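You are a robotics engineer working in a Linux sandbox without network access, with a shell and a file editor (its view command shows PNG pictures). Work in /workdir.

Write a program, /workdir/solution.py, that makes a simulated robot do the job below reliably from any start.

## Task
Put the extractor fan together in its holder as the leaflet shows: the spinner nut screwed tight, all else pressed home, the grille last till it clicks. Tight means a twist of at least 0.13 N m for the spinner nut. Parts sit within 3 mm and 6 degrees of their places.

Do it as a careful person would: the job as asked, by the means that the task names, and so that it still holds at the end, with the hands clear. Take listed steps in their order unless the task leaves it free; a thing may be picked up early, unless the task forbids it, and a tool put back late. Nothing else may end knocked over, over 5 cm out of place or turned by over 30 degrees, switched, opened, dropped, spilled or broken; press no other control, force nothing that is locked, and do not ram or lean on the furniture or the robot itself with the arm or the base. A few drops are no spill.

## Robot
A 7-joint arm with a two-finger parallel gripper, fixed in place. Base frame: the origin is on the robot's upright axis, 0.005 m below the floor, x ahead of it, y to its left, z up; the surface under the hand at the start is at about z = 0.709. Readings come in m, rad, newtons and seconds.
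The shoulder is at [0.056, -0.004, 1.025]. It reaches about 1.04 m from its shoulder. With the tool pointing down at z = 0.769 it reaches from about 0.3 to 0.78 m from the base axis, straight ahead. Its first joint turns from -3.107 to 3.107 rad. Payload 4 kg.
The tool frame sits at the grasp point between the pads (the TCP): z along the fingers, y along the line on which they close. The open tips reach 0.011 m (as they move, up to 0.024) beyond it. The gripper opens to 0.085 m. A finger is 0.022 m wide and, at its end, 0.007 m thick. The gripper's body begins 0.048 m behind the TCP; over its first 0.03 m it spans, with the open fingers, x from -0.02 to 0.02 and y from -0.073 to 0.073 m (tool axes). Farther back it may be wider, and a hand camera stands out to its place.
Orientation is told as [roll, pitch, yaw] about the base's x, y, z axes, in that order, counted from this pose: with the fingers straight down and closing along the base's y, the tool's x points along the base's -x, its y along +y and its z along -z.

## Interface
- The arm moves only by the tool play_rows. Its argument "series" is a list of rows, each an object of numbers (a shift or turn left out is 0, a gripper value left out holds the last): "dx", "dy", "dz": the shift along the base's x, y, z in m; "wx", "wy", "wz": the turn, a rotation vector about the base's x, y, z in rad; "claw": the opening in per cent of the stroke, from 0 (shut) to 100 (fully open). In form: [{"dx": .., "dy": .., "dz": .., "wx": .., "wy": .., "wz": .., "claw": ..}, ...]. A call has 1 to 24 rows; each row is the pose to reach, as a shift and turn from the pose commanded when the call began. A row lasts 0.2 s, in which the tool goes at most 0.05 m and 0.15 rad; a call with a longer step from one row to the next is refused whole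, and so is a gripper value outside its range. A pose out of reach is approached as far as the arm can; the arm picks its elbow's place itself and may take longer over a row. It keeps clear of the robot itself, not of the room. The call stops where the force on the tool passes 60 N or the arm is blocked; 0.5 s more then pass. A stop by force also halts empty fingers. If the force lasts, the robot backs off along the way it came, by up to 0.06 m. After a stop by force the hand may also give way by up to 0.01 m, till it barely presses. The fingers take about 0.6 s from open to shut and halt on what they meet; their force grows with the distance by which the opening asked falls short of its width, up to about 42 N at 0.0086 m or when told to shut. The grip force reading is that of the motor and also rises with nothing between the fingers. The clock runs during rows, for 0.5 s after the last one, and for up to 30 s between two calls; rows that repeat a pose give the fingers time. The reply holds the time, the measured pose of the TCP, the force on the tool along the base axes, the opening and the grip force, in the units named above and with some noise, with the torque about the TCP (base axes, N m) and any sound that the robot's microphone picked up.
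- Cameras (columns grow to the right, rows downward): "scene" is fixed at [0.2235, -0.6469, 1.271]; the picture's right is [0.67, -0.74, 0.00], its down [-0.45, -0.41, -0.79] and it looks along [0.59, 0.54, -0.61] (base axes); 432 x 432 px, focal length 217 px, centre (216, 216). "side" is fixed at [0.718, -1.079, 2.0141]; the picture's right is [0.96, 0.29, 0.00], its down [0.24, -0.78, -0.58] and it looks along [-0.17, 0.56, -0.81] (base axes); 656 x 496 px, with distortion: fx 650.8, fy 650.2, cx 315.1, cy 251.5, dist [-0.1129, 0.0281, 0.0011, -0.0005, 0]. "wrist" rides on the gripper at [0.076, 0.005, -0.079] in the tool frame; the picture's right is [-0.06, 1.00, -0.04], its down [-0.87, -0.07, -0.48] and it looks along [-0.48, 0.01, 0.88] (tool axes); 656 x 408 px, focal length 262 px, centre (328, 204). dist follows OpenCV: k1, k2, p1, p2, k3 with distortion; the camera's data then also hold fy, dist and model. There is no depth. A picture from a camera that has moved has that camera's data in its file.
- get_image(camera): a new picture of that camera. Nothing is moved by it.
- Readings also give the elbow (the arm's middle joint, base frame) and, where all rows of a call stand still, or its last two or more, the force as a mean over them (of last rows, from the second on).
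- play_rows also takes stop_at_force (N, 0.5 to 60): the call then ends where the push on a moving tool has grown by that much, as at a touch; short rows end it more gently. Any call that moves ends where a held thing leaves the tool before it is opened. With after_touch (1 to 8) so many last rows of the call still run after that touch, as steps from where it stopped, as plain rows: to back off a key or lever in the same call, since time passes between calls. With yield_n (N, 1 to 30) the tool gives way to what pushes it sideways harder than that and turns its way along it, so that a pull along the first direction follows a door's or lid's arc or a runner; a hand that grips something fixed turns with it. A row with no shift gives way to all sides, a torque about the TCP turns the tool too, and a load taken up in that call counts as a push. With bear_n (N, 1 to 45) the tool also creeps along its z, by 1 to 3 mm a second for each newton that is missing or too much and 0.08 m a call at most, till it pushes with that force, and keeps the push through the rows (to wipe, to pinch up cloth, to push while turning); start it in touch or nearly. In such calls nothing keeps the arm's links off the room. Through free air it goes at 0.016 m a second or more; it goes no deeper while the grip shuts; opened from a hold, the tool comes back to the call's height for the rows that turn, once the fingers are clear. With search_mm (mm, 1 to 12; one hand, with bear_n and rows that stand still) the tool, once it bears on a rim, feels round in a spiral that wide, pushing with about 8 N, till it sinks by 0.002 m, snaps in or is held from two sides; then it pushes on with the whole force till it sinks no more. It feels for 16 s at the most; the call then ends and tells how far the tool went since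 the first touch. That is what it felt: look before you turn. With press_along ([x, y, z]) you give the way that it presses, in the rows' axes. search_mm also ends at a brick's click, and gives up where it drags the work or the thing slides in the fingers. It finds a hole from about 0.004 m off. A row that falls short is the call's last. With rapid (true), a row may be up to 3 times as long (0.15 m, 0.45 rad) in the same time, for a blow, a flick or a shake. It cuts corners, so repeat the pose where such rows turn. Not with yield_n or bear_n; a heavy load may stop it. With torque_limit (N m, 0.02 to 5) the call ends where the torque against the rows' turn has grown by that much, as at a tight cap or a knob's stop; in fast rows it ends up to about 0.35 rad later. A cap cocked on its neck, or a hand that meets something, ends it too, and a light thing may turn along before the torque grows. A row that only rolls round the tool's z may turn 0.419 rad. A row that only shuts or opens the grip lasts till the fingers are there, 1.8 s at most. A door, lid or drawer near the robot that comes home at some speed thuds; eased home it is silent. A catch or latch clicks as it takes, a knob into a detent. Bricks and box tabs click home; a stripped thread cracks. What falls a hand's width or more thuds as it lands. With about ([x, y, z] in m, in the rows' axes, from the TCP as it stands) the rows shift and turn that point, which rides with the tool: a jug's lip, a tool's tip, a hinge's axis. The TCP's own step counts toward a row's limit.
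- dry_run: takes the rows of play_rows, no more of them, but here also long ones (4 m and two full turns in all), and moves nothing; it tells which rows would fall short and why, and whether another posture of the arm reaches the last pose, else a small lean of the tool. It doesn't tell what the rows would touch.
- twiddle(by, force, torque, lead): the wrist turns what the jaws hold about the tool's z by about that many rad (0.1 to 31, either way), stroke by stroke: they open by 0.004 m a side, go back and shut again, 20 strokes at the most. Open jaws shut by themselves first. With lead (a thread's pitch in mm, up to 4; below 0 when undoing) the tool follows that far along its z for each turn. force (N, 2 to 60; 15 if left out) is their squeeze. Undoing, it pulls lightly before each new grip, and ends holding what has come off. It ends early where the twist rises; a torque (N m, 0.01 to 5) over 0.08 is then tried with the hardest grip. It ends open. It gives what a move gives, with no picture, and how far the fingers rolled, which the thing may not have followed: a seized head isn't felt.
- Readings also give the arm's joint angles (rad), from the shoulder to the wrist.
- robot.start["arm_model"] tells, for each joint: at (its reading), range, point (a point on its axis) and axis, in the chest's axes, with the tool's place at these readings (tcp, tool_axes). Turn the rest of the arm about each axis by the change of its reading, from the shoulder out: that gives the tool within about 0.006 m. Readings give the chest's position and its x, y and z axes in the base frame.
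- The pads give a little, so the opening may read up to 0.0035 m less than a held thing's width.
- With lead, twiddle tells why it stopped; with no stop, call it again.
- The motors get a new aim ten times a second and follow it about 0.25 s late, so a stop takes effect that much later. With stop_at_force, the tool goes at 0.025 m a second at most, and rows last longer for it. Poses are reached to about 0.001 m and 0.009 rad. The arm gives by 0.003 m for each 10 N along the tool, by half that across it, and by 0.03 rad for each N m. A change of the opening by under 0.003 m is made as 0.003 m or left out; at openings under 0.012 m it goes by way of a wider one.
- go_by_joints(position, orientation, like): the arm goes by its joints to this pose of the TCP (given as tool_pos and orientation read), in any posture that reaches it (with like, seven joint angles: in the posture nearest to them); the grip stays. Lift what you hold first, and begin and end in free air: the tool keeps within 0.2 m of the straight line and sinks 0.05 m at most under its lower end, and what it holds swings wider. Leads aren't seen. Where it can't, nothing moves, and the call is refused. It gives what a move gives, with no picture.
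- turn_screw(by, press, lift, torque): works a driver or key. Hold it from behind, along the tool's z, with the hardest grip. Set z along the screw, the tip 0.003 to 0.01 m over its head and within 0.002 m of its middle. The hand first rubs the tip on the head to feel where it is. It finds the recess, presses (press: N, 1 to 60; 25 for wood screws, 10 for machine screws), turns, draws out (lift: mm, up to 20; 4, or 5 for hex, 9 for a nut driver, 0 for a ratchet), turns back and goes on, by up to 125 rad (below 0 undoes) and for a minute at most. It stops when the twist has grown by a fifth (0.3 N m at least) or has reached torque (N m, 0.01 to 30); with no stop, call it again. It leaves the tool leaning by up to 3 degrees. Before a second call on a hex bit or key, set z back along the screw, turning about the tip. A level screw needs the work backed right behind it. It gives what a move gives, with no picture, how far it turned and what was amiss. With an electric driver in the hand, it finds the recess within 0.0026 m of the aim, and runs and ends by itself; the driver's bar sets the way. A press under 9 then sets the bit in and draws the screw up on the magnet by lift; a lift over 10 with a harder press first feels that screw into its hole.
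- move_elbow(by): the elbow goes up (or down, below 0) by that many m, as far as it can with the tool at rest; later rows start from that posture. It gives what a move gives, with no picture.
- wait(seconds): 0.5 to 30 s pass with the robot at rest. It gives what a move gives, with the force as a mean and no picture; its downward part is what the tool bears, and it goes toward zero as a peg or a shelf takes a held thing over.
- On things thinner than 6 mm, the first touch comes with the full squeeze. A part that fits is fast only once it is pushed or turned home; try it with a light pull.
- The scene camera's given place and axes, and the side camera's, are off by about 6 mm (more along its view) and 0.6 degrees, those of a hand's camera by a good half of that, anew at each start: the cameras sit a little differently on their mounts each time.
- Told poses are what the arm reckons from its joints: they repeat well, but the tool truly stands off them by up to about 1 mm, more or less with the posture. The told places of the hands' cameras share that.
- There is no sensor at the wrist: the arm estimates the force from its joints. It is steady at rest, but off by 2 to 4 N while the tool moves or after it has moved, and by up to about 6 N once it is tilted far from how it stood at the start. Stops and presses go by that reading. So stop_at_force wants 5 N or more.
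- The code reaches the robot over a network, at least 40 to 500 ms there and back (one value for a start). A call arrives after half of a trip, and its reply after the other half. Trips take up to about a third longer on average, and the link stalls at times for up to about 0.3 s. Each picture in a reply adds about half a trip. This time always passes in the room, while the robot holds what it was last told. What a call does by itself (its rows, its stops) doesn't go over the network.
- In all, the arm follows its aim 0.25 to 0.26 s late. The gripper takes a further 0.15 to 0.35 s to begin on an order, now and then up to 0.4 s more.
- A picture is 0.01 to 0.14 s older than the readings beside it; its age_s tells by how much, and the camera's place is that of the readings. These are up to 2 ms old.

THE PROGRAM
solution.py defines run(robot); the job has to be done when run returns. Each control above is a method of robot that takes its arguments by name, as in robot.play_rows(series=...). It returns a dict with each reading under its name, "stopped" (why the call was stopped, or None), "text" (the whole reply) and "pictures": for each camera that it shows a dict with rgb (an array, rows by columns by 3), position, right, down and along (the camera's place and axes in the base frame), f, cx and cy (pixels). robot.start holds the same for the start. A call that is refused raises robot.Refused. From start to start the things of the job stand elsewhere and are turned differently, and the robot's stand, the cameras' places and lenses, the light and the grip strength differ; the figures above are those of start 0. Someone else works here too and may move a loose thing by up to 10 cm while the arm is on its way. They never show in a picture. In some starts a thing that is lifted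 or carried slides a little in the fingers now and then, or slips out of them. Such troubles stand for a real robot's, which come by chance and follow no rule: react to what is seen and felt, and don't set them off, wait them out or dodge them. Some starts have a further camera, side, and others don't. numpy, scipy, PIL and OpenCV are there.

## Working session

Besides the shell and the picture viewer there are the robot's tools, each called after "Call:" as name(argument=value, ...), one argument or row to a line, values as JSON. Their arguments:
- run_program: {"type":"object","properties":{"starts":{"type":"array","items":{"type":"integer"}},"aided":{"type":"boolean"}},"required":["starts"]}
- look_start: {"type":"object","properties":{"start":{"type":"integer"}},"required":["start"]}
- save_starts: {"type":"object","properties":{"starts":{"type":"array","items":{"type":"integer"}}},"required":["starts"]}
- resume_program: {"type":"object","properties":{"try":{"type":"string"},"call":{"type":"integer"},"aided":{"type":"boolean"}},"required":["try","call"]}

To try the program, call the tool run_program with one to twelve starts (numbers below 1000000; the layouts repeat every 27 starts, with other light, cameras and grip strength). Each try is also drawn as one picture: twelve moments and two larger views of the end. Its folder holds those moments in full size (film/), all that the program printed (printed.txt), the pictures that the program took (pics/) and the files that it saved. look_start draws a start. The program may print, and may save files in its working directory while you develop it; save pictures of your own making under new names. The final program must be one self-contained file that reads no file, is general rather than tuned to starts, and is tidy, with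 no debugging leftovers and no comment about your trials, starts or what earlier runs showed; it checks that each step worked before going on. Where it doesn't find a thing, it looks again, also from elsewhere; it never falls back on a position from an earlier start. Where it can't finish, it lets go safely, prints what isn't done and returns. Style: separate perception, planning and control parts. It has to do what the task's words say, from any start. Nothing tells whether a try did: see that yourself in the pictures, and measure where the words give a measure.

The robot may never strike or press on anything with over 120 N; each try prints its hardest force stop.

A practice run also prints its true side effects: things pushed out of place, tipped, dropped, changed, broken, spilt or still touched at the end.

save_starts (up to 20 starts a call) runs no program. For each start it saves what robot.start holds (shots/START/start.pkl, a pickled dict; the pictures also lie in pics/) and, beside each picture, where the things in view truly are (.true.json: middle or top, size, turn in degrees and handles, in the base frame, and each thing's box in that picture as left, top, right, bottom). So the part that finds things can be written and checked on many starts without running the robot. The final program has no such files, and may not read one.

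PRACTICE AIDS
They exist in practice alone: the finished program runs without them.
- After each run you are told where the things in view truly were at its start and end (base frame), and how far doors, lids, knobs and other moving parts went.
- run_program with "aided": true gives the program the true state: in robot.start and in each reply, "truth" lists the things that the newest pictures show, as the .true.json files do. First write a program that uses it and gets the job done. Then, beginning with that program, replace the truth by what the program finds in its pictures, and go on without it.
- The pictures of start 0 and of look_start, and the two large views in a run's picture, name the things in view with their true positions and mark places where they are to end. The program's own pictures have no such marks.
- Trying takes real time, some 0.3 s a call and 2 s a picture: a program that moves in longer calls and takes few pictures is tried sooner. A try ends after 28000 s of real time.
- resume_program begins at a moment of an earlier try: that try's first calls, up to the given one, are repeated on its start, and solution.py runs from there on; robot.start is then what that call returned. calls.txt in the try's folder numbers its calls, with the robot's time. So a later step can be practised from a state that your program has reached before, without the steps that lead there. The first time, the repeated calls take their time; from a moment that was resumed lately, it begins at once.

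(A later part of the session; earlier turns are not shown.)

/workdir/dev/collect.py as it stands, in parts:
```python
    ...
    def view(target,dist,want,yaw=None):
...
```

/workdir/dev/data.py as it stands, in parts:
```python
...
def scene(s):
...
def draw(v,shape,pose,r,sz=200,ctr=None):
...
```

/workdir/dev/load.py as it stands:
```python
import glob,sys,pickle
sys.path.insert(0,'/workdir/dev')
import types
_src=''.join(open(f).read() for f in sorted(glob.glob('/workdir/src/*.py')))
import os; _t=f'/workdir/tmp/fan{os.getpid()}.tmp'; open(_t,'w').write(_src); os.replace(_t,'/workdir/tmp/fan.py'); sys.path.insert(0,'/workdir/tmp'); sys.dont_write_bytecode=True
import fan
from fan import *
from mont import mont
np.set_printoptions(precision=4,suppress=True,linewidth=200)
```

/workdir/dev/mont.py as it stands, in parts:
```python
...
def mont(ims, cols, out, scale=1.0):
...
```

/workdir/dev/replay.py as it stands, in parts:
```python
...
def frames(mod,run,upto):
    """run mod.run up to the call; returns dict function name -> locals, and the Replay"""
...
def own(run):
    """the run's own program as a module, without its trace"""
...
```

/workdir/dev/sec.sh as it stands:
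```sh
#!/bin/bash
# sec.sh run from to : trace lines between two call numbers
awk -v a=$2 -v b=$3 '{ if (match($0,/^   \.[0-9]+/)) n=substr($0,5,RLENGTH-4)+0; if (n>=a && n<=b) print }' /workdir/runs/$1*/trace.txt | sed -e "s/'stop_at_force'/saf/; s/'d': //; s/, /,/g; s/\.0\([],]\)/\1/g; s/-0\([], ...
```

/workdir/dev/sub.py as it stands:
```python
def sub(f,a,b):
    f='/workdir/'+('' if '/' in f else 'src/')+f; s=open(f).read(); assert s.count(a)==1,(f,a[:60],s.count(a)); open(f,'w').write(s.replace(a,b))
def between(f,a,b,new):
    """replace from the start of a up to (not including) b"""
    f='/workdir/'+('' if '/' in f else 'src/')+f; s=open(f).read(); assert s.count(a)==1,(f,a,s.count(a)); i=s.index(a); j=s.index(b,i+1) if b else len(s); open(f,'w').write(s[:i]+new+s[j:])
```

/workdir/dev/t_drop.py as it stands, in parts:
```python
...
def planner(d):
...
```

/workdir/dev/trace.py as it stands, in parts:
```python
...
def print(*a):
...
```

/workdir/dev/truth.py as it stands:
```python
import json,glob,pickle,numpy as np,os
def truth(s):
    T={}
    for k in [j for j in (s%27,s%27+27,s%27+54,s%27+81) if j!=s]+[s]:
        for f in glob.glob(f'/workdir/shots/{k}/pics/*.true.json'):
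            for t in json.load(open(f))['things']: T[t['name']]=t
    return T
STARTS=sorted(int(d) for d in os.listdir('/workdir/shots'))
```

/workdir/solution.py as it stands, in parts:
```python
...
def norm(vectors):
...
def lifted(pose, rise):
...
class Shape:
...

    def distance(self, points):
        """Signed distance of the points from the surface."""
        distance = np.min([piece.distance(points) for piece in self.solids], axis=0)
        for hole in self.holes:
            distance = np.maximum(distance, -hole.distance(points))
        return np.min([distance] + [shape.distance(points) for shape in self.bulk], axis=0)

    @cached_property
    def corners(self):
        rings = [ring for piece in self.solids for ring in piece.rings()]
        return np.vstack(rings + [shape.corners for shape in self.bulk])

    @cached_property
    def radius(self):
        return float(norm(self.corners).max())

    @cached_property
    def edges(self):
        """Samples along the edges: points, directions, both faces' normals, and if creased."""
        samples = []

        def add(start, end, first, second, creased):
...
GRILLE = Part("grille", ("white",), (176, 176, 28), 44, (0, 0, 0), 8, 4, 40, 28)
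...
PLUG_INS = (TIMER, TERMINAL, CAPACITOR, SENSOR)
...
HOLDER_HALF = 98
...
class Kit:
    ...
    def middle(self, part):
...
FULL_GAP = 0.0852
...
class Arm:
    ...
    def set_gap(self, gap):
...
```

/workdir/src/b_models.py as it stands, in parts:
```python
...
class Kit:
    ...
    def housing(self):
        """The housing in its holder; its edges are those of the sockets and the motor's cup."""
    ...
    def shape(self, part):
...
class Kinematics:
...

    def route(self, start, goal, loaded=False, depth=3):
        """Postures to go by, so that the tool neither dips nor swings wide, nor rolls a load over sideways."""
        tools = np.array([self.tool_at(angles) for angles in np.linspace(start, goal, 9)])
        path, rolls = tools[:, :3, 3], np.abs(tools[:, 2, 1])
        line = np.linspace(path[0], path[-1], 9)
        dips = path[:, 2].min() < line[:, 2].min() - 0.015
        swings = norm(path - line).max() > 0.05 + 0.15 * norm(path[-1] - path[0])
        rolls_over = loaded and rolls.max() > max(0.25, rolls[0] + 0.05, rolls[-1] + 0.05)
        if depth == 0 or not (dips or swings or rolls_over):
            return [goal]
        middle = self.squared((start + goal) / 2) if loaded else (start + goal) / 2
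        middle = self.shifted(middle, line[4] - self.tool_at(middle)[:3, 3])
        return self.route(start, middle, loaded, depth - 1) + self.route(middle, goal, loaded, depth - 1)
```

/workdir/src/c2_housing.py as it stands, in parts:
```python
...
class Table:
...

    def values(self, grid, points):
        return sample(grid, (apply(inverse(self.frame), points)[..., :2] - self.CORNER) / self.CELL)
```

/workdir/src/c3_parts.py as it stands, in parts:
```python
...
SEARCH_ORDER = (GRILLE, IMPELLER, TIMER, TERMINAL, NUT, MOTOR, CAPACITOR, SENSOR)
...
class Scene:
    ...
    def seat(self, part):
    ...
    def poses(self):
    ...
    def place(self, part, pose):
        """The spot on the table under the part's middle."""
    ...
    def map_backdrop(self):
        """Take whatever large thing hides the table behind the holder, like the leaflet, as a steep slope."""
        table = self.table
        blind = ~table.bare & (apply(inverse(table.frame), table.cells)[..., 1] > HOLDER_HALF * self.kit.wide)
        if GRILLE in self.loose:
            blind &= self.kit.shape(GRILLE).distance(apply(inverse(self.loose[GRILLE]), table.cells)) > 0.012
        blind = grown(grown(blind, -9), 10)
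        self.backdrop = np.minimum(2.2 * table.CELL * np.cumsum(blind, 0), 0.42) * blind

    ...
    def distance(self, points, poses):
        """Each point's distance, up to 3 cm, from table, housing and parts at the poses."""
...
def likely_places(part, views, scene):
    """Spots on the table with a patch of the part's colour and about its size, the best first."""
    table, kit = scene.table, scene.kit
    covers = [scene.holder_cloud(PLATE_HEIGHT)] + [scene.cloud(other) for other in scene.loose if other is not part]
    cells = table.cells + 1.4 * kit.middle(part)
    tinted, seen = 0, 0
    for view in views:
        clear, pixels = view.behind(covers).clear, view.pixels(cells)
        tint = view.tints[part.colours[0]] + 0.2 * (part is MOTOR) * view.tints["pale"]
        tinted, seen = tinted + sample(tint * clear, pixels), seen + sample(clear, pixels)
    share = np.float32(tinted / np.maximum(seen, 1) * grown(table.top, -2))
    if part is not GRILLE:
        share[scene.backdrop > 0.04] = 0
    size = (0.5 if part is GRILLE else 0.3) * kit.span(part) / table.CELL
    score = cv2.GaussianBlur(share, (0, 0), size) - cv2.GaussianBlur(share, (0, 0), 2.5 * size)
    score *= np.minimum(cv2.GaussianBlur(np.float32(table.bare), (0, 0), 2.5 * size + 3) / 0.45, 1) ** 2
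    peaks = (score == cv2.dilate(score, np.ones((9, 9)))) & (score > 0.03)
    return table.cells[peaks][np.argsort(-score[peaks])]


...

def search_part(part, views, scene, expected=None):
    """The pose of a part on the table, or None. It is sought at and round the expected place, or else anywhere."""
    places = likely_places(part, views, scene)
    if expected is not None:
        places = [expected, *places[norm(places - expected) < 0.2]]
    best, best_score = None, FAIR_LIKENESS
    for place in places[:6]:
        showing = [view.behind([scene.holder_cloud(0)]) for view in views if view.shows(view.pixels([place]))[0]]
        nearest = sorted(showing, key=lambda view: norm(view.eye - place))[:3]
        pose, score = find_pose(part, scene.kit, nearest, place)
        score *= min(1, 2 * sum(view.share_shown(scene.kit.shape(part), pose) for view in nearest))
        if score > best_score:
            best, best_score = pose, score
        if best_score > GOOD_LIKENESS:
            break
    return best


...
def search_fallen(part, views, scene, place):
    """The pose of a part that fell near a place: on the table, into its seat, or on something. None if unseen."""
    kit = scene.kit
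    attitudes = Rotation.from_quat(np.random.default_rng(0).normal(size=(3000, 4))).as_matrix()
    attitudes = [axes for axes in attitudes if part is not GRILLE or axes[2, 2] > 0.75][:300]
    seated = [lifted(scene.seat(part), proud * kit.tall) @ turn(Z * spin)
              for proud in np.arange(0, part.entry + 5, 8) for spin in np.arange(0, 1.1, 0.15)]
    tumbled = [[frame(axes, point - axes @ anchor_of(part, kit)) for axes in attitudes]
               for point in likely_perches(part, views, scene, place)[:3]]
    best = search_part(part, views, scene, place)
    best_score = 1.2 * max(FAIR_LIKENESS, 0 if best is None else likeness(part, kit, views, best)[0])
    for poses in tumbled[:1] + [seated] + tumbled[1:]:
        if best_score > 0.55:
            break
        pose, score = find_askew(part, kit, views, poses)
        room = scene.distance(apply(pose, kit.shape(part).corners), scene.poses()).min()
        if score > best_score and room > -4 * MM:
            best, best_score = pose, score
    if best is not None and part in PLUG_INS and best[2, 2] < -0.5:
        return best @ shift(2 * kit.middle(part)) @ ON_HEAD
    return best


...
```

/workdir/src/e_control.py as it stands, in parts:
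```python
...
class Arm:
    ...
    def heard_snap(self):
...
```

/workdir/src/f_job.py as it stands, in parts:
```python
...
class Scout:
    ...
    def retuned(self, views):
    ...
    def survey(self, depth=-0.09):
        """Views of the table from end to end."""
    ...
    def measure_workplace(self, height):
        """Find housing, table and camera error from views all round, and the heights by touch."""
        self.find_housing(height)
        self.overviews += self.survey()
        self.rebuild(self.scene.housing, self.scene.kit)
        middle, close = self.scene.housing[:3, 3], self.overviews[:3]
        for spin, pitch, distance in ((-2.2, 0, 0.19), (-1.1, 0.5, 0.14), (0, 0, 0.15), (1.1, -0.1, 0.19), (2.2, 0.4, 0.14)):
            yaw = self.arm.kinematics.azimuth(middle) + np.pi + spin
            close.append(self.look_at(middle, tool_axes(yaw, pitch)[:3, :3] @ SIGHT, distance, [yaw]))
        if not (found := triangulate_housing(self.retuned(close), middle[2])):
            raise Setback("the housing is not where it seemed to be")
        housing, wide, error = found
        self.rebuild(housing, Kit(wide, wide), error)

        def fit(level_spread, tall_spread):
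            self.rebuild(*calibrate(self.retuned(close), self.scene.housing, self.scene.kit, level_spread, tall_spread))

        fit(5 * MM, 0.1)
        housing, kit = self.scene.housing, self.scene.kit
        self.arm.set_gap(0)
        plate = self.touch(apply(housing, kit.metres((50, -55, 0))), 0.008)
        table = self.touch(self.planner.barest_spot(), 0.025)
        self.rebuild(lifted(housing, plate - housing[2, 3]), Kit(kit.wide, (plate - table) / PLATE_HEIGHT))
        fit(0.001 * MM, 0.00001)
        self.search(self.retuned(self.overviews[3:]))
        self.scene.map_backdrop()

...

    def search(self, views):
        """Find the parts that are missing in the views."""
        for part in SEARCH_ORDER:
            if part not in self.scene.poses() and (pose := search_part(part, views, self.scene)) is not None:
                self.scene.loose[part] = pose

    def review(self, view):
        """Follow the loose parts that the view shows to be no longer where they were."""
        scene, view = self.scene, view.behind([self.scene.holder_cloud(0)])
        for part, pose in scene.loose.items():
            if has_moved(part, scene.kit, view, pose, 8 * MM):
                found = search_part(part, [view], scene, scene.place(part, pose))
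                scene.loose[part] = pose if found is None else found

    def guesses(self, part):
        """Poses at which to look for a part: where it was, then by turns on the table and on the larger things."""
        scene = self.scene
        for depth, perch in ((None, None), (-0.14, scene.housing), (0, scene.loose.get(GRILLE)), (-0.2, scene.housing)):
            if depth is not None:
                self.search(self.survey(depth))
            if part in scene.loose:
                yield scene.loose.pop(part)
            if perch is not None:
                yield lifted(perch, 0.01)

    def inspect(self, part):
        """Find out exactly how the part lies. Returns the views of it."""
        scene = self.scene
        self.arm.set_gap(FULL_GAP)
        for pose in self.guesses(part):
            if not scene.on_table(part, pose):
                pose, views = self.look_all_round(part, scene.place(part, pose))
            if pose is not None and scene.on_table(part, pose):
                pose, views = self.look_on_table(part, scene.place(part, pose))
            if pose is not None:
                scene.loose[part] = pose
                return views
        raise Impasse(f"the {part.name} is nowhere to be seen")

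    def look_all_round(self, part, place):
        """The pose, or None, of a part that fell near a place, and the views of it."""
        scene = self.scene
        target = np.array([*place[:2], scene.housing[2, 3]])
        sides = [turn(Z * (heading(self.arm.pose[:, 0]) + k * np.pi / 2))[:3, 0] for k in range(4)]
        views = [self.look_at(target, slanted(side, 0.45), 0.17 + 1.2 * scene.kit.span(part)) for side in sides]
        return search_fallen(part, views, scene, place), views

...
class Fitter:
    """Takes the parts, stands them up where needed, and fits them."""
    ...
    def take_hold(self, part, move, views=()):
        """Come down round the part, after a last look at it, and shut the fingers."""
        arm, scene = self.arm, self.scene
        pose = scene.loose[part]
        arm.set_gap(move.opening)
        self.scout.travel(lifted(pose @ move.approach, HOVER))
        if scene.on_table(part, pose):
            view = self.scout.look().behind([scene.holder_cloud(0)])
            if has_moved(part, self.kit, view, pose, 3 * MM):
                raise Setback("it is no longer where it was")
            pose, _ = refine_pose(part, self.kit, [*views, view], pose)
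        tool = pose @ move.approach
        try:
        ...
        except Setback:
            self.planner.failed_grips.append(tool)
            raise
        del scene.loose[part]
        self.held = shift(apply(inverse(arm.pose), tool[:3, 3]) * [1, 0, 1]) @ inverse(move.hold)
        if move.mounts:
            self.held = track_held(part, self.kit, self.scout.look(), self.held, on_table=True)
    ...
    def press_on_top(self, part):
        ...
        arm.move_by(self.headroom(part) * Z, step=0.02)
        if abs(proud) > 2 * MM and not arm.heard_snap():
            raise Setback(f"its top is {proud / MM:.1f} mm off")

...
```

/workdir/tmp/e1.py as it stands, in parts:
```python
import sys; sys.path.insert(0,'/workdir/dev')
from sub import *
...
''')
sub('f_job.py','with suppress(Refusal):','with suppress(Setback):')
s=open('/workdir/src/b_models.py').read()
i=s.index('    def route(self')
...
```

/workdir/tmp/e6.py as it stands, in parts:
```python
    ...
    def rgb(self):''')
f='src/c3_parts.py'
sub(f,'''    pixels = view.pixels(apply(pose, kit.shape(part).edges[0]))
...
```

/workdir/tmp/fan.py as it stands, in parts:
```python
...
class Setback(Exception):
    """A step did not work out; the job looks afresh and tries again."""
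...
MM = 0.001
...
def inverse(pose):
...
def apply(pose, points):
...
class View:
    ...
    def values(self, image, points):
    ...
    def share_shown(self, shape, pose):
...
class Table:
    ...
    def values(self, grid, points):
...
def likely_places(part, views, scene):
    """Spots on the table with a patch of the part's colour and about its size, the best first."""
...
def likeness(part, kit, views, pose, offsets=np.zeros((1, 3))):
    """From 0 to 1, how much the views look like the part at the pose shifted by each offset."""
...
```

```bash
cd /workdir && export OMP_NUM_THREADS=1 OPENBLAS_NUM_THREADS=1 && cat > tmp/e2.py <<'E'
import sys; sys.path.insert(0,'/workdir/dev')
from sub import *
sub('b_models.py','loaded=False, depth=3','loaded=False, depth=4')
sub('f_job.py','target = np.array([*place[:2], scene.housing[2, 3]])','target = np.array([*place[:2], scene.housing[2, 3] + 0.01])')
sub('c3_parts.py','''        room = scene.distance(apply(pose, kit.shape(part).corners), scene.poses()).min()
        if score''','''        score *= min(1, sum(view.share_shown(kit.shape(part), pose) for view in views) / 2)
        room = scene.distance(apply(pose, kit.shape(part).corners), scene.poses()).min()
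        if score''')
sub('f_job.py','''            self.planner.failed_grips.append(tool)
            raise
''','''            self.planner.failed_grips.append(tool)
            if arm.gap < 2 * MM:
                del scene.loose[part]
            raise
''')
sub('f_job.py','''        if abs(proud) > 2 * MM and not arm.heard_snap():
''','''        if proud < -4 * MM:
            del self.scene.loose[part]
            raise Setback("its seat is empty")
        if abs(proud) > 2 * MM and not arm.heard_snap():
''')
E
python3 tmp/e2.py && bash dev/build.sh && python3 dev/t_route.py | tail -1; grep -h "PRESS" -A14 runs/025_start15[2-6]/trace.txt | grep -E "PRESS|bear_n" | cut -c1-150 | head -30; bash dev/sec.sh 025_start155 0 999 | grep -B12 -A3 "no way to look" | cut -c1-160
```

```text
2056 solution.py
True 457 roll [0.004 0.07  0.219 0.249 0.366 0.417] stops [  0 338   5  43  58   9   3   1] stray [0.014 0.022 0.035 0.047 0.061 0.075] dip [0.    0.004 0.01  0.012 0.014 0.022] radius [0.19 0.34 0.35 0.36] limit [-0.1  -0.1  -0.05 -0.05] rise [0.    0.    0.    0.    0.006 0.013] travel [0.712 1.679 2.734 3.395 4.239 4.809]
 PRESS spinner nut tcp expected 783.7
 PRESS capacitor tcp expected 785.6
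   .305 play {'bear_n': 45, 'press_along': [0, 0, -1], 'd': [0.0, 0.0, 0.0]} t751 [664.3, -168.1, 785.2] [-0.0, 0.0, 1.48] F [-6.0, 2.0, 44.0] g0.0 
 PRESS humidity sensor tcp expected 785.6
   .343 play {'bear_n': 45, 'press_along': [0, 0, -1], 'd': [0.0, 0.0, 0.0]} t817 [547.8, -156.7, 784.7] [0.0, 0.01, 2.79] F [-5.0, 3.0, 45.0] g0.0 
 PRESS spinner nut tcp expected 869.9
 PRESS capacitor tcp expected 872.0
   .332 play {'bear_n': 45, 'press_along': [0, 0, -1], 'd': [0.0, 0.0, 0.0]} t884 [505.2, -577.5, 873.4] [0.0, 0.15, 2.34] F [-5.0, 3.0, 6.0] g0.0 row
 PRESS humidity sensor tcp expected 872.0
   .369 play {'bear_n': 45, 'press_along': [0, 0, -1], 'd': [0.0, 0.0, 0.0]} t954 [406.3, -474.4, 871.3] [0.0, 0.0, 2.08] F [-4.0, 3.0, 45.0] g0.0 
 PRESS spinner nut tcp expected 813.3
 PRESS capacitor tcp expected 815.2
   .292 play {'bear_n': 45, 'press_along': [0, 0, -1], 'd': [0.0, 0.0, 0.0]} t724 [565.0, -134.4, 814.9] [0.0, -0.0, 1.47] F [-5.0, -0.0, 45.0] g0.0 
 PRESS humidity sensor tcp expected 815.2
   .332 play {'bear_n': 45, 'press_along': [0, 0, -1], 'd': [0.0, 0.0, 0.0]} t778 [446.9, -122.3, 814.7] [-0.0, 0.01, 2.77] F [-3.0, 1.0, 45.0] g0.0 
 PRESS spinner nut tcp expected 851.1
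 PRESS capacitor tcp expected 853.1
   .273 play {'bear_n': 45, 'press_along': [0, 0, -1], 'd': [0.0, 0.0, 0.0]} t670 [576.0, -149.1, 852.7] [-0.0, 0.0, 1.48] F [-3.0, 2.0, 44.0] g0.0 
 PRESS humidity sensor tcp expected 853.1
   .315 play {'bear_n': 45, 'press_along': [0, 0, -1], 'd': [0.0, 0.0, 0.0]} t733 [460.4, -137.8, 852.4] [-0.0, 0.0, 2.79] F [-4.0, 2.0, 46.0] g0.0 
 PRESS spinner nut tcp expected 738.9
 PRESS capacitor tcp expected 741.0
   .295 play {'bear_n': 45, 'press_along': [0, 0, -1], 'd': [0.0, 0.0, 0.0]} t753 [287.0, -537.3, 740.5] [0.0, 0.0, 0.75] F [-4.0, 6.0, 46.0] g0.0 
 PRESS humidity sensor tcp expected 741.0
   .335 play {'bear_n': 45, 'press_along': [0, 0, -1], 'd': [0.0, 0.0, 0.0]} t826 [197.9, -442.0, 740.4] [-0.0, 0.0, 1.8] F [-1.0, 5.0, 46.0] g0.0 
.219 play {[0.6,-0.4,-29.7]} t601 [522.9,-85.4,851.1] [0,0,3.06] F [0,0,0] g14.1 
HOME [523.2,-85.4,840.2] mouth 7.2
.220 play {saf: 7,[0,0,-11.9]} t602 [523.2,-84.9,841.1] [0,0,3.06] F [-1,3,5] g14.1  heard: snap
.221 play {[-3.2,1.9,-7.1]} t604 [523.2,-84.9,841.1] [0,0,3.05] F [0,0,16] g14.1 
.222 play {[-1,0.2,-3.2]} t604 [523.1,-84.8,841.1] [0,0,3.05] F [0,0,22] g14.1 
.223 play {[-2,0.3,-5.4]} t605 [523.2,-84.9,841.1] [0,0,3.06] F [0,0,30] g14.1 
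.224 play {[5,-1,12.2]} t606 [523.2,-84.9,841.1] [0,0,3.05] F [0,-1,9] g14.1 
.225 play {[1,-0.7,2.9]} t607 [523.3,-84.9,841.1] [0,0,3.06] F [-2,1,5] g14.1 
.226 play {[0,0,0]} t609 [523.2,-84.9,841.1] [0,0,3.05] F [0,1,1] g20.3 
.227 play {[0,0,36.2]} t610 [522.7,-84.8,875.3] [0,0,3.05] F [0,0,-2] g20.7 
== capacitor call 227 cpu 33
.228 play {[0,0,0]} t611 [522.8,-84.8,875.5] [0,0,3.05] F [0,0,0] g85.1 
capacitor: there is no way to look at it
.229 play {[0,0,0]} t612 [522.8,-84.8,875.5] [0,0,3.05] F [0,0,0] g85.1 
.230 play {[0,0,1.8]} t613 [522.9,-84.9,876.5] [0,0,3.05] F [0,0,0] g85.1 
.231 play {[0,0,0]} t614 [522.8,-84.9,876.4] [0,0,3.05] F [0,0,0] g85.1 
```

```bash
cd /workdir && export OMP_NUM_THREADS=1 OPENBLAS_NUM_THREADS=1 && cat > tmp/r155.py <<'E'
import sys; sys.path.insert(0,'/workdir/dev')
import replay,numpy as np
from data import *
fan=replay.own('025_start155')
F,r=replay.frames(fan,'025_start155',45)
print(F.keys()); sc=F['run']['scout']; S=sc.scene
tr={t['name']:t for l in r.log[:40] if l[0]=='get_image' for t in l[2]['truth']}
for p,pose in S.loose.items(): print(p.name,np.round(fan.apply(fan.inverse(S.housing),pose[:3,3])*1e3))
print({k:np.round(fan.apply(fan.inverse(S.housing),t['centre'])*1e3) for k,t in tr.items()})
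V=sc.retuned(sc.overviews[3:]); P=fan.CAPACITOR; pose=S.loose.pop(P)
pl=fan.likely_places(P,V,S); print(np.round(fan.apply(fan.inverse(S.housing),pl[:6])*1e3))
print([round(float(fan.likeness(P,S.kit,[v],pose)[0]),2) for v in V],S.table.values(S.backdrop,pose[None,:3,3]))
ims=[draw(v,S.kit.shape(P),pose,.08,220,pose[:3,3]) for v in V if v.share_shown(S.kit.shape(P),pose)>.3]
mont(ims,5,'/workdir/tmp/a.png')
E
python3 tmp/r155.py
```

```text
dict_keys(['frames', 'run', 'install', 'move_by', 'call', 'f'])
grille [-206.   71.  -67.]
impeller [-192. -148.  -67.]
timer module [-340. -147.  -60.]
terminal block [ 202. -132.  -60.]
spinner nut [155. -45. -67.]
capacitor [458. 448. -67.]
humidity sensor [-272.  -52.  -67.]
{'capacitor': array([ 394., -100.,  -56.]), 'humidity sensor': array([-271.,  -53.,  -56.]), 'fan motor': array([ 135., -170.,  -50.]), 'impeller': array([-192., -148.,  -55.]), 'spinner nut': array([155., -45., -58.]), 'timer module': array([-352., -145.,  -60.]), 'terminal block': array([ 203., -121.,  -60.]), 'front grille': array([-206.,   70.,  -45.]), 'fan housing': array([  0.,  -0., -30.]), 'leaflet': array([ 88., 285.,  69.])}
[[-144.  420.  -67.]
 [ 436.  420.  -67.]
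 [ 392.  -96.  -67.]
 [ 540.  420.  -67.]
 [-360.  416.  -67.]
 [-400.  416.  -67.]]
[0.0, 0.0, 0.42, 0.0, 0.0] [0.0344]
```

View /workdir/tmp/a.png

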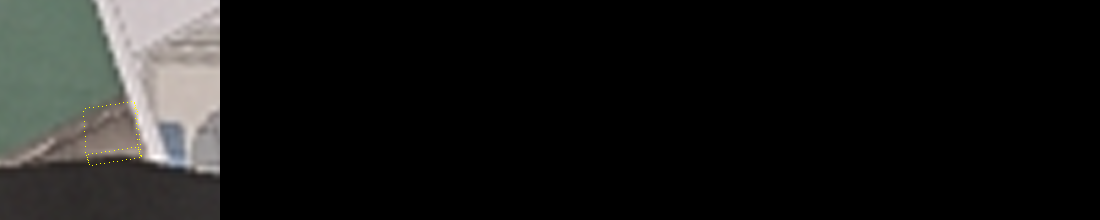

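```bash
cd /workdir && export OMP_NUM_THREADS=1 OPENBLAS_NUM_THREADS=1 && cat > tmp/e3.py <<'E'
import sys; sys.path.insert(0,'/workdir/dev')
from sub import *
sub('c3_parts.py','''    peaks = (score == cv2.dilate(score, np.ones((9, 9)))) & (score > 0.03)
    return table.cells[peaks]''','''    within_reach = (norm(table.cells[..., :2]) < 1.05) & (table.depth < 0.3)
    peaks = (score == cv2.dilate(score, np.ones((9, 9)))) & (score > 0.03) & within_reach
    return table.cells[peaks]''')
sub('c3_parts.py','''(apply(inverse(table.frame), table.cells)[..., 1] > HOLDER_HALF * self.kit.wide)''','(table.depth > HOLDER_HALF * self.kit.wide)')
sub('c2_housing.py','''    def values(self, grid, points):
''','''    @cached_property
    def depth(self):
        """How far each cell lies behind the housing's middle."""
        return apply(inverse(self.frame), self.cells)[..., 1]

    def values(self, grid, points):
''')
sub('c3_parts.py','def search_part(part, views, scene, expected=None):','def search_part(part, views, scene, expected=None, ruled_out=()):')
sub('c3_parts.py','''        if score > best_score:
            best, best_score = pose, score
        if best_score > GOOD''','''        if score > best_score and all(norm(scene.place(part, pose) - other) > 0.02 for other in ruled_out):
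            best, best_score = pose, score
        if best_score > GOOD''')
between('f_job.py','    def search(self, views):','    def review(','''    def search(self, part, views, ruled_out=()):
        """Note where the views show a part on the table, if they do."""
        if (pose := search_part(part, views, self.scene, ruled_out=ruled_out)) is not None:
            self.scene.loose[part] = pose

''')
sub('f_job.py','''        self.search(self.retuned(self.overviews[3:]))
''','''        views = self.retuned(self.overviews[3:])
        for part in SEARCH_ORDER:
            self.search(part, views)
''')
between('f_job.py','    def guesses(self, part):','    def inspect(','''    def guesses(self, part):
        """Poses at which to look for a part: where it was, then by turns on the table and on larger things."""
        scene, tried = self.scene, []
        perches = None, scene.housing, scene.loose.get(GRILLE), scene.housing
        for depth, perch in zip((None, -0.14, 0, -0.2), perches):
            if depth is not None:
                self.search(part, self.survey(depth), ruled_out=tried[1:])
            if part in scene.loose:
                tried.append(scene.place(part, scene.loose[part]))
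                yield scene.loose.pop(part)
            if perch is not None:
                yield lifted(perch, 0.01)

''')
E
python3 tmp/e3.py && bash dev/build.sh && cat dev/drop.py && cat > dev/sockets.py <<'E'

# practice only: look all round at each socket before and after its part is fitted
_install=Fitter.install
def _probe(s,part):
    sc=s.scene; keep=sc.loose.pop(part,None); fit=list(sc.fitted); sc.fitted[:]=[p for p in fit if p is not part]
    s.arm.set_gap(FULL_GAP); s.scout.look_all_round(part,sc.place(part,sc.seat(part)))
    sc.fitted[:]=fit
    if keep is not None: sc.loose[part]=keep
def _both(s,part):
    if part in PLUG_INS: _S['part']=part; _probe(s,part)
    _install(s,part)
    if part in PLUG_INS: _probe(s,part)
Fitter.install=_both
E
cat dev/sockets.py >> solution.py
```

```text
2065 solution.py

# ---- practice only: let go of parts over the housing, to exercise the recovery
_mount=Fitter.mount; _done=set(); _RNG=[]
def _mount2(s,part,move):
    if not _RNG: _RNG.append(np.random.default_rng(int(abs(s.scene.housing[1,3])*1e6)))
    g=_RNG[0]
    if part in _done or g.random()>{MOTOR:.35,IMPELLER:.5,GRILLE:1}.get(part,.65): _done.add(part); return _mount(s,part,move)
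    _done.add(part)
    src=(s.arm.pose@s.held)[:3,3]; d=unit((src-move.target[:3,3])*[1,1,0])*g.choice([0,g.uniform(0,.04),g.uniform(0,.14),g.uniform(0,.14)])
    t=shift(d)@turned(move.target,Z*g.normal()*norm(d)*4)
    if not s.planner.reaches(t@inverse(s.held),.1): t=move.target
    s.carry(part,t,s.planner.travel_level-t[2,3])
    print('DROP',part.name,_r(apply(inverse(s.scene.housing),t[:3,3]),1e3,0)[:2])
    s.arm.set_gap(s.arm.gap+.012)
    raise Setback('let go')
Fitter.mount=_mount2
_install=Fitter.install
def _install2(s,part):
    try: _install(s,part)
    except Impasse as e:
        print('IMPASSE',e)
        if part in (MOTOR,IMPELLER): raise
Fitter.install=_install2
_guesses=Scout.guesses
Scout.guesses=lambda s,p:itertools.islice(_guesses(s,p),2)
_lar=Scout.look_all_round; _cnt={}
def _lar2(s,p,place):
    _cnt[p]=_cnt.get(p,0)+1
    if _cnt[p]>2: raise Impasse('too many hunts')
    return _lar(s,p,place)
Scout.look_all_round=_lar2
```

Call:
run_program(
  starts=[161,157,155,141],
  aided=true,
)

```text
start 161: the program ran to its end; ended at 1117 s after 455 calls; force stops 0; side effects: none; picture: runs/026_start161/film.png
truly, at the start (base frame, m): capacitor middle [0.526, -0.333, 0.926], turned 97.0 degrees; humidity sensor middle [0.597, 0.143, 0.926], turned -71.0 degrees; fan motor middle [0.547, -0.473, 0.934], turned -119.0 degrees; impeller middle [0.297, -0.147, 0.928], turned -57.0 degrees; spinner nut middle [0.471, -0.264, 0.924], turned 46.0 degrees; timer module middle [0.36, 0.287, 0.921], turned -14.0 degrees; terminal block middle [0.387, -0.493, 0.921], turned -22.0 degrees; front grille middle [0.385, 0.104, 0.941], turned -93.0 degrees; fan housing middle [0.519, -0.129, 0.96], turned -89.0 degrees
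truly, at the end (base frame, m): capacitor middle [0.593, -0.128, 1.011], turned 91.0 degrees; humidity sensor middle [0.446, -0.13, 1.011], turned -100.0 degrees; fan motor middle [0.519, -0.129, 0.964], turned -127.0 degrees; impeller middle [0.519, -0.129, 0.983], turned -32.0 degrees; spinner nut middle [0.519, -0.129, 1.011], turned -4.0 degrees; timer module middle [0.52, -0.202, 1.011], turned 91.0 degrees; terminal block middle [0.518, -0.056, 1.01], turned 91.0 degrees; front grille middle [0.519, -0.129, 1.025], turned -89.0 degrees; fan housing middle [0.519, -0.129, 0.96], turned -89.0 degrees; leaflet middle [0.796, -0.185, 1.069], turned -102.0 degrees

start 157: the program ran to its end; ended at 1196 s after 479 calls; force stops 0; side effects: none; picture: runs/026_start157/film.png
truly, at the start (base frame, m): capacitor middle [0.373, -0.666, 0.799], turned -121.0 degrees; humidity sensor middle [0.14, -0.6, 0.799], turned 154.0 degrees; fan motor middle [0.281, -0.665, 0.807], turned -96.0 degrees; impeller middle [0.213, -0.432, 0.8], turned -13.0 degrees; spinner nut middle [0.668, -0.153, 0.796], turned -132.0 degrees; timer module middle [0.367, -0.304, 0.794], turned -22.0 degrees; terminal block middle [0.649, -0.345, 0.794], turned -91.0 degrees; front grille middle [0.509, -0.23, 0.812], turned 148.0 degrees; fan housing middle [0.441, -0.498, 0.83], turned -136.0 degrees
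truly, at the end (base frame, m): humidity sensor middle [0.39, -0.445, 0.878], turned 169.0 degrees; fan motor middle [0.441, -0.497, 0.834], turned -149.0 degrees; impeller middle [0.441, -0.497, 0.852], turned 12.0 degrees; spinner nut middle [0.441, -0.497, 0.879], turned -159.0 degrees; timer module middle [0.389, -0.548, 0.878], turned -135.0 degrees; terminal block middle [0.492, -0.446, 0.877], turned 44.0 degrees; front grille middle [0.441, -0.497, 0.892], turned 134.0 degrees; fan housing middle [0.441, -0.497, 0.83], turned -136.0 degrees; leaflet middle [0.612, -0.731, 0.94], turned -116.0 degrees

start 155: the program ran to its end; ended at 1101 s after 428 calls; force stops 0; side effects: none; picture: runs/026_start155/film.png
truly, at the start (base frame, m): capacitor middle [0.385, -0.527, 0.751], turned 62.0 degrees; humidity sensor middle [0.489, 0.132, 0.751], turned -15.0 degrees; fan motor middle [0.337, -0.263, 0.757], turned -57.0 degrees; impeller middle [0.387, 0.061, 0.752], turned 3.0 degrees; spinner nut middle [0.46, -0.293, 0.749], turned -60.0 degrees; timer module middle [0.404, 0.22, 0.747], turned 70.0 degrees; terminal block middle [0.38, -0.335, 0.747], turned -6.0 degrees; front grille middle [0.606, 0.056, 0.762], turned -32.0 degrees
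truly, at the end (base frame, m): capacitor middle [0.575, -0.148, 0.818], turned 85.0 degrees; humidity sensor middle [0.459, -0.138, 0.818], turned -52.0 degrees; fan motor middle [0.517, -0.143, 0.78], turned 142.0 degrees; impeller middle [0.517, -0.143, 0.796], turned -41.0 degrees; spinner nut middle [0.517, -0.143, 0.818], turned -138.0 degrees; timer module middle [0.512, -0.201, 0.818], turned -95.0 degrees; terminal block middle [0.523, -0.085, 0.817], turned -95.0 degrees; front grille middle [0.517, -0.143, 0.829], turned -95.0 degrees; fan housing middle [0.517, -0.143, 0.777], turned -95.0 degrees; leaflet middle [0.795, -0.255, 0.876], turned -93.0 degrees

start 141: the program ran to its end; ended at 1498 s after 589 calls; force stops 0; side effects: none; picture: runs/026_start141/film.png
truly, at the start (base frame, m): capacitor middle [0.528, -0.011, 0.663], turned 52.0 degrees; humidity sensor middle [0.605, 0.146, 0.663], turned -146.0 degrees; fan motor middle [0.522, -0.104, 0.671], turned -121.0 degrees; impeller middle [0.687, -0.553, 0.664], turned -156.0 degrees; spinner nut middle [0.564, -0.491, 0.661], turned 6.0 degrees; timer module middle [0.802, -0.325, 0.66], turned 113.0 degrees; terminal block middle [0.52, -0.564, 0.66], turned 31.0 degrees; front grille middle [0.746, 0.05, 0.673], turned 127.0 degrees; fan housing middle [0.715, -0.207, 0.687], turned -96.0 degrees
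truly, at the end (base frame, m): capacitor middle [0.775, -0.213, 0.724], turned 84.0 degrees; humidity sensor middle [0.656, -0.201, 0.724], turned 178.0 degrees; fan motor middle [0.715, -0.207, 0.69], turned -139.0 degrees; impeller middle [0.715, -0.207, 0.704], turned -48.0 degrees; spinner nut middle [0.715, -0.207, 0.725], turned -88.0 degrees; timer module middle [0.709, -0.267, 0.724], turned -95.0 degrees; terminal block middle [0.721, -0.147, 0.723], turned 85.0 degrees; front grille middle [0.715, -0.207, 0.735], turned 84.0 degrees; fan housing middle [0.715, -0.207, 0.687], turned -96.0 degrees; leaflet middle [1.048, -0.196, 0.775], turned -86.0 degrees
```

```bash
cd /workdir && N=30 python3 dev/rep.py 026
```

```text
026_start141 OK  t1498 n589 cpu 182 mem 422 mot:rrM! imp:rM! spi:MtttP tim:rrrM! ter:rrM! cap:MMMsP hum:MP gri:Ms!
    .47 motor: it left the fingers
    .58 FALLEN motor ([-89,-191,-43],90,s0.57,table) (true,[-90,-192,-43],90)
    .196 FALLEN timer module ([109,98,-53],95,s0.53,askew) (true,[109,98,-54],90)
    .232 timer module: it left the fingers
    .245 FALLEN timer module ([164,-156,-54],90,s0.59,table) (true,[164,-156,-54],90)
    .301 FALLEN timer module ([60,-0,10],1,s0.62,mouth) (true,[60,1,10],0)
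    .311 FALLEN terminal block None (true,[374,-159,-54],90)
    .391 FALLEN terminal block ([-59,0,10],10,s0.55,mouth) (true,[-61,0,9],0)
    .402 FALLEN capacitor None (true,[-178,-205,-51],0)
    .412 capacitor: the fingers shut to 0 mm instead of 30.9 mm
    .439 capacitor: it has slid too far in the fingers
    .461 FALLEN capacitor ([-159,-119,-51],0,s0.63,table) (true,[-160,-120,-51],0)
    .512 FALLEN capacitor ([-2,58,10],17,s0.42,askew) (true,[-1,59,10],0)
    .521 FALLEN humidity sensor ([-6,-24,-28],20,s0.33,askew) (true,[-341,-144,-51],0)
    .568 FALLEN humidity sensor ([1,-60,11],4,s0.60,mouth) (true,[1,-59,10],0)
026_start155 OK  t1101 n428 cpu 156 mem 321 mot:rM! imp:M! spi:MtttP tim:rM! ter:rM! cap:MP hum:MP gri:M!
    .149 FALLEN timer module None (true,[-352,-145,-60],90)
    .210 FALLEN timer module ([58,-0,11],1,s0.66,mouth) (true,[58,-1,11],0)
    .219 FALLEN terminal block None (true,[204,-120,-60],90)
    .276 FALLEN terminal block ([-58,0,11],1,s0.60,mouth) (true,[-58,-0,10],0)
    .286 FALLEN capacitor ([64,224,-11],70,s0.44,askew) (true,[394,-99,-56],0)
    .336 FALLEN capacitor ([2,56,11],10,s0.47,mouth) (true,[1,57,11],0)
    .345 FALLEN humidity sensor None (true,[-272,-53,-56],0)
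    .396 FALLEN humidity sensor ([-0,-59,11],2,s0.60,mouth) (true,[-0,-60,11],0)
026_start157 OK  t1196 n479 cpu 172 mem 357 mot:rrM! imp:M! spi:MtttP tim:rrM! ter:rrM! cap:MP hum:MP gri:M!
    .171 FALLEN timer module None (true,[-83,-191,-71],90)
    .246 FALLEN timer module ([72,-2,13],2,s0.60,mouth) (true,[72,-1,13],0)
    .255 FALLEN terminal block ([-255,37,-71],90,s0.71,table) (true,[-255,38,-71],90)
    .333 FALLEN terminal block ([-74,-0,13],7,s0.52,mouth) (true,[-72,1,12],0)
    .343 FALLEN capacitor ([167,72,-66],0,s0.36,table) (true,[167,73,-66],0)
    .389 FALLEN capacitor ([-2,72,13],10,s0.39,mouth) (true,[1,74,13],0)
    .399 FALLEN humidity sensor None (true,[287,-138,-66],0)
    .452 FALLEN humidity sensor ([-0,-76,13],10,s0.55,askew) (true,[-0,-73,13],0)
026_start161 OK  t1117 n455 cpu 165 mem 327 mot:rrM! imp:M! spi:MtttP tim:rM! ter:rM! cap:MP hum:MP gri:M!
    .107 refused
    .109 refused
    .111 refused
    .113 refused
    .182 FALLEN timer module None (true,[-420,-150,-76],90)
    .243 FALLEN timer module ([73,0,13],0,s0.58,mouth) (true,[73,0,14],0)
    .252 FALLEN terminal block ([-99,-13,-72],0,s0.29,table) (true,[362,-139,-76],90)
    .312 FALLEN terminal block ([-73,-1,13],2,s0.52,mouth) (true,[-74,-0,13],0)
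    .321 FALLEN capacitor None (true,[204,3,-71],0)
    .368 FALLEN capacitor ([2,72,15],11,s0.37,mouth) (true,[-0,74,14],0)
    .377 FALLEN humidity sensor None (true,[-271,82,-71],0)
    .428 FALLEN humidity sensor ([-0,-73,14],1,s0.55,mouth) (true,[-0,-74,14],0)
```

```bash
cd /workdir && bash dev/sec.sh 026_start141 408 503 | grep -v -E "go_b|play \{\[0,0,0\]" | cut -c1-190
```

```text
.410 pic ([0.528,-0.011,0.663],52,0)
.411 play {saf: 10,[0.2,0,-55.2]} t1135 [525.9,-9.2,686.6] [0,0.15,2.49] F [1,0,0] g49.0 
capacitor: the fingers shut to 0.0 mm instead of 30.9 mm
.414 play {[0,0,96.3]} t1139 [525.1,-9.6,783.4] [0,0.15,2.49] F [2,-1,0] g8.0 
.417 pic ([0.535,-0.063,0.663],52,0)
.419 pic ([0.535,-0.063,0.663],52,0)
.421 pic ([0.535,-0.063,0.663],52,0)
.423 pic ([0.535,-0.063,0.663],52,0)
.425 pic ([0.535,-0.063,0.663],52,0)
.427 pic ([0.535,-0.063,0.663],52,0)
.429 pic ([0.535,-0.063,0.663],52,0)
PLAN [535,-63.2,662.9] flips 0 mount pitch 9.0 w [30.9,48.9]
.432 pic ([0.535,-0.063,0.663],52,0)
.433 play {saf: 10,[-0.6,-0.5,-54.9]} t1188 [531.6,-61.1,686.8] [0,0.15,2.48] F [1,0,1] g49.0 
.435 pic ([0.534,-0.064,0.663],52,0,'inhand',[0,0,24])
HELD d [-0.8,0,-0.1] [0,0,0] l0.32
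.436 play {[0,0,55]} t1191 [531.2,-61.1,742.5] [0,0.16,2.48] F [0,1,0] g30.8 
.439 pic ([0.775,-0.213,0.763],85,0,'inhand',[0,-1,24])
HELD d [2.7,0,0.3] [0,24.1,0] l0.37
HOUSE d [-0.4,0] -0.07
capacitor: it has slid too far in the fingers
.443 pic ([0.607,-0.036,0.718],85,24,'inhand',[-1,0,25])
HELD d [0.1,0,0.4] [0,0,0] l0.44
.444 play {[-7,0.5,-24.8]} t1201 [607.6,-36.9,717.6] [0,0.15,3.05] F [1,0,0] g30.8 
.445 play {saf: 8,[0,0,-22]} t1203 [608.1,-36.9,695.1] [0,0.15,3.05] F [0,0,2] g30.8 
.446 play {saf: 6,[0,0,-8.5]} t1204 [607.9,-36.9,688.1] [0,0.15,3.05] F [0,2,3] g30.8 
.448 play {[0,0,55]} t1207 [607.5,-36.4,741.7] [0,0.15,3.05] F [1,1,-1] g44.5 
.450 play {[0,0,41.2]} t1209 [607.6,-36.4,783.1] [0,0.15,3.05] F [-2,0,-1] g51.3 
.454 pic ([0.611,-0.037,0.663],84,0)
.457 pic ([0.611,-0.037,0.663],84,0)
.459 pic ([0.611,-0.037,0.663],84,0)
.461 pic ([0.611,-0.037,0.663],84,0)
FALLEN capacitor ([-159,-119,-51],0,'s0.63','table') ('true',[-160,-120,-51],0)
.463 pic ([0.611,-0.037,0.663],84,0)
.465 pic ([0.611,-0.037,0.663],84,0)
PLAN [612.3,-37.5,662.9] flips 0 mount pitch 9.0 w [30.9,48.9]
.468 pic ([0.611,-0.037,0.663],84,0)
.469 play {saf: 10,[-0.2,-0.2,-54.7]} t1250 [609.4,-37.3,687.5] [0,0.16,3.06] F [2,0,1] g49.0 
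.471 pic ([0.612,-0.038,0.663],85,0,'inhand',[-1,0,25])
HELD d [-0.9,0,-0.1] [0,0,0] l0.32
.472 play {[0,0,55]} t1253 [608.2,-37.4,742.4] [0,0.15,3.06] F [0,0,0] g30.8 
.475 pic ([0.775,-0.214,0.761],84,0,'inhand',[0,0,25])
HELD d [-0.6,0,3.8] [0,0,0] l0.28
HOUSE d [0.6,0] -0.01
.476 play {[1.6,0.1,-22.7]} t1259 [774.2,-212.9,764.8] [0,0.15,3.04] F [0,2,0] g30.8 
.477 play {[-0.5,-0.1,-0.7]} t1260 [773.5,-213.7,764] [0,0.15,3.04] F [0,0,0] g30.8 
.478 play {[-0.2,0.3,-0.3]} t1260 [773.6,-213.6,764.2] [0,0.15,3.04] F [0,0,0] g30.8 
.479 play {[-0.2,0.2,-0.4]} t1261 [773,-212.6,764.3] [0,0.15,3.04] F [1,0,1] g30.8 
.480 play {[0.1,-0.3,-0.4]} t1262 [772.7,-212.7,763.7] [0,0.15,3.04] F [1,0,1] g30.8 
HOME [773.1,-213.2,752.9] mouth 6.6
.481 play {saf: 7,[0,0,-11.8]} t1264 [774.8,-213.5,757.5] [0,0.16,3.04] F [-1,0,7] g30.8 
.482 play {[-5.7,1.1,-12.7]} t1265 [774.6,-213.4,757.4] [0,0.16,3.04] F [2,1,16] g30.8 
.483 play {[-1.8,1.3,-6.3]} t1266 [774.7,-213.4,757.5] [0,0.16,3.04] F [1,1,25] g30.8 
.484 play {[6.8,-1.4,17]} t1267 [774.8,-213.2,757.5] [0,0.16,3.04] F [0,0,8] g30.8 
.485 play {[0.8,-1.1,3.4]} t1268 [774.9,-213.3,757.5] [0,0.15,3.04] F [-1,-1,5] g30.8 
.486 play {'bear_n': 12,'search_mm': 4,'press_along': [0,0,-1],[0,0,0]} t1272 [771.8,-211.9,750.9] [0,0.15,3.04] F [-2,0,1] g30.8 row 2: it sank and bears again,or is held from two sides
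.487 play {[-4.3,0.3,-8.7]} t1272 [771.4,-211.9,750.9] [0,0.15,3.04] F [-1,1,10] g30.8 
.488 play {[-5.4,1.9,-12.6]} t1274 [771.3,-211.9,750.9] [0,0.15,3.04] F [4,0,22] g30.8 
.489 play {[-2.2,0.6,-8.5]} t1275 [771.3,-212,750.8] [0,0.15,3.04] F [1,0,32] g30.8 
.490 play {'bear_n': 45,'press_along': [0,0,-1],[0,0,0]} t1277 [772,-212.4,750.7] [0,0.15,3.04] F [-2,2,3] g30.8 row 8: the arm was blocked
.492 play {[0,0,32.2]} t1279 [772.5,-212.4,782.4] [0,0.15,3.04] F [1,0,0] g37.6 
PRESS capacitor tcp expected 758.7
.495 play {[-0.3,0,-3]} t1282 [782.3,-214.4,775.7] [0,0.15,3.04] F [-1,2,0] g0.0 
.496 play {saf: 6,[0,0,-20.6]} t1286 [781.9,-213.9,759.8] [0,0.15,3.04] F [3,1,0] g0.0 row 11: F
.497 play {[-2.7,1.1,-11]} t1287 [782,-213.8,759.7] [0,0.15,3.04] F [2,1,12] g0.0 
.498 play {[-3.5,0.8,-11.5]} t1288 [782,-213.9,759.6] [0,0.15,3.04] F [2,0,20] g0.0 
.499 play {[-3,-0.2,-9.8]} t1289 [782.1,-213.9,759.5] [0,0.15,3.04] F [0,2,32] g0.0 
.500 play {'bear_n': 45,'press_along': [0,0,-1],[0,0,0]} t1292 [783.6,-214.2,759.7] [0,0.15,3.04] F [0,1,0] g0.0 row 8: the arm was blocked
.501 play {[0,0,23.2]} t1293 [783,-214.9,781.5] [0,0.15,3.04] F [2,0,-1] g0.0 
```

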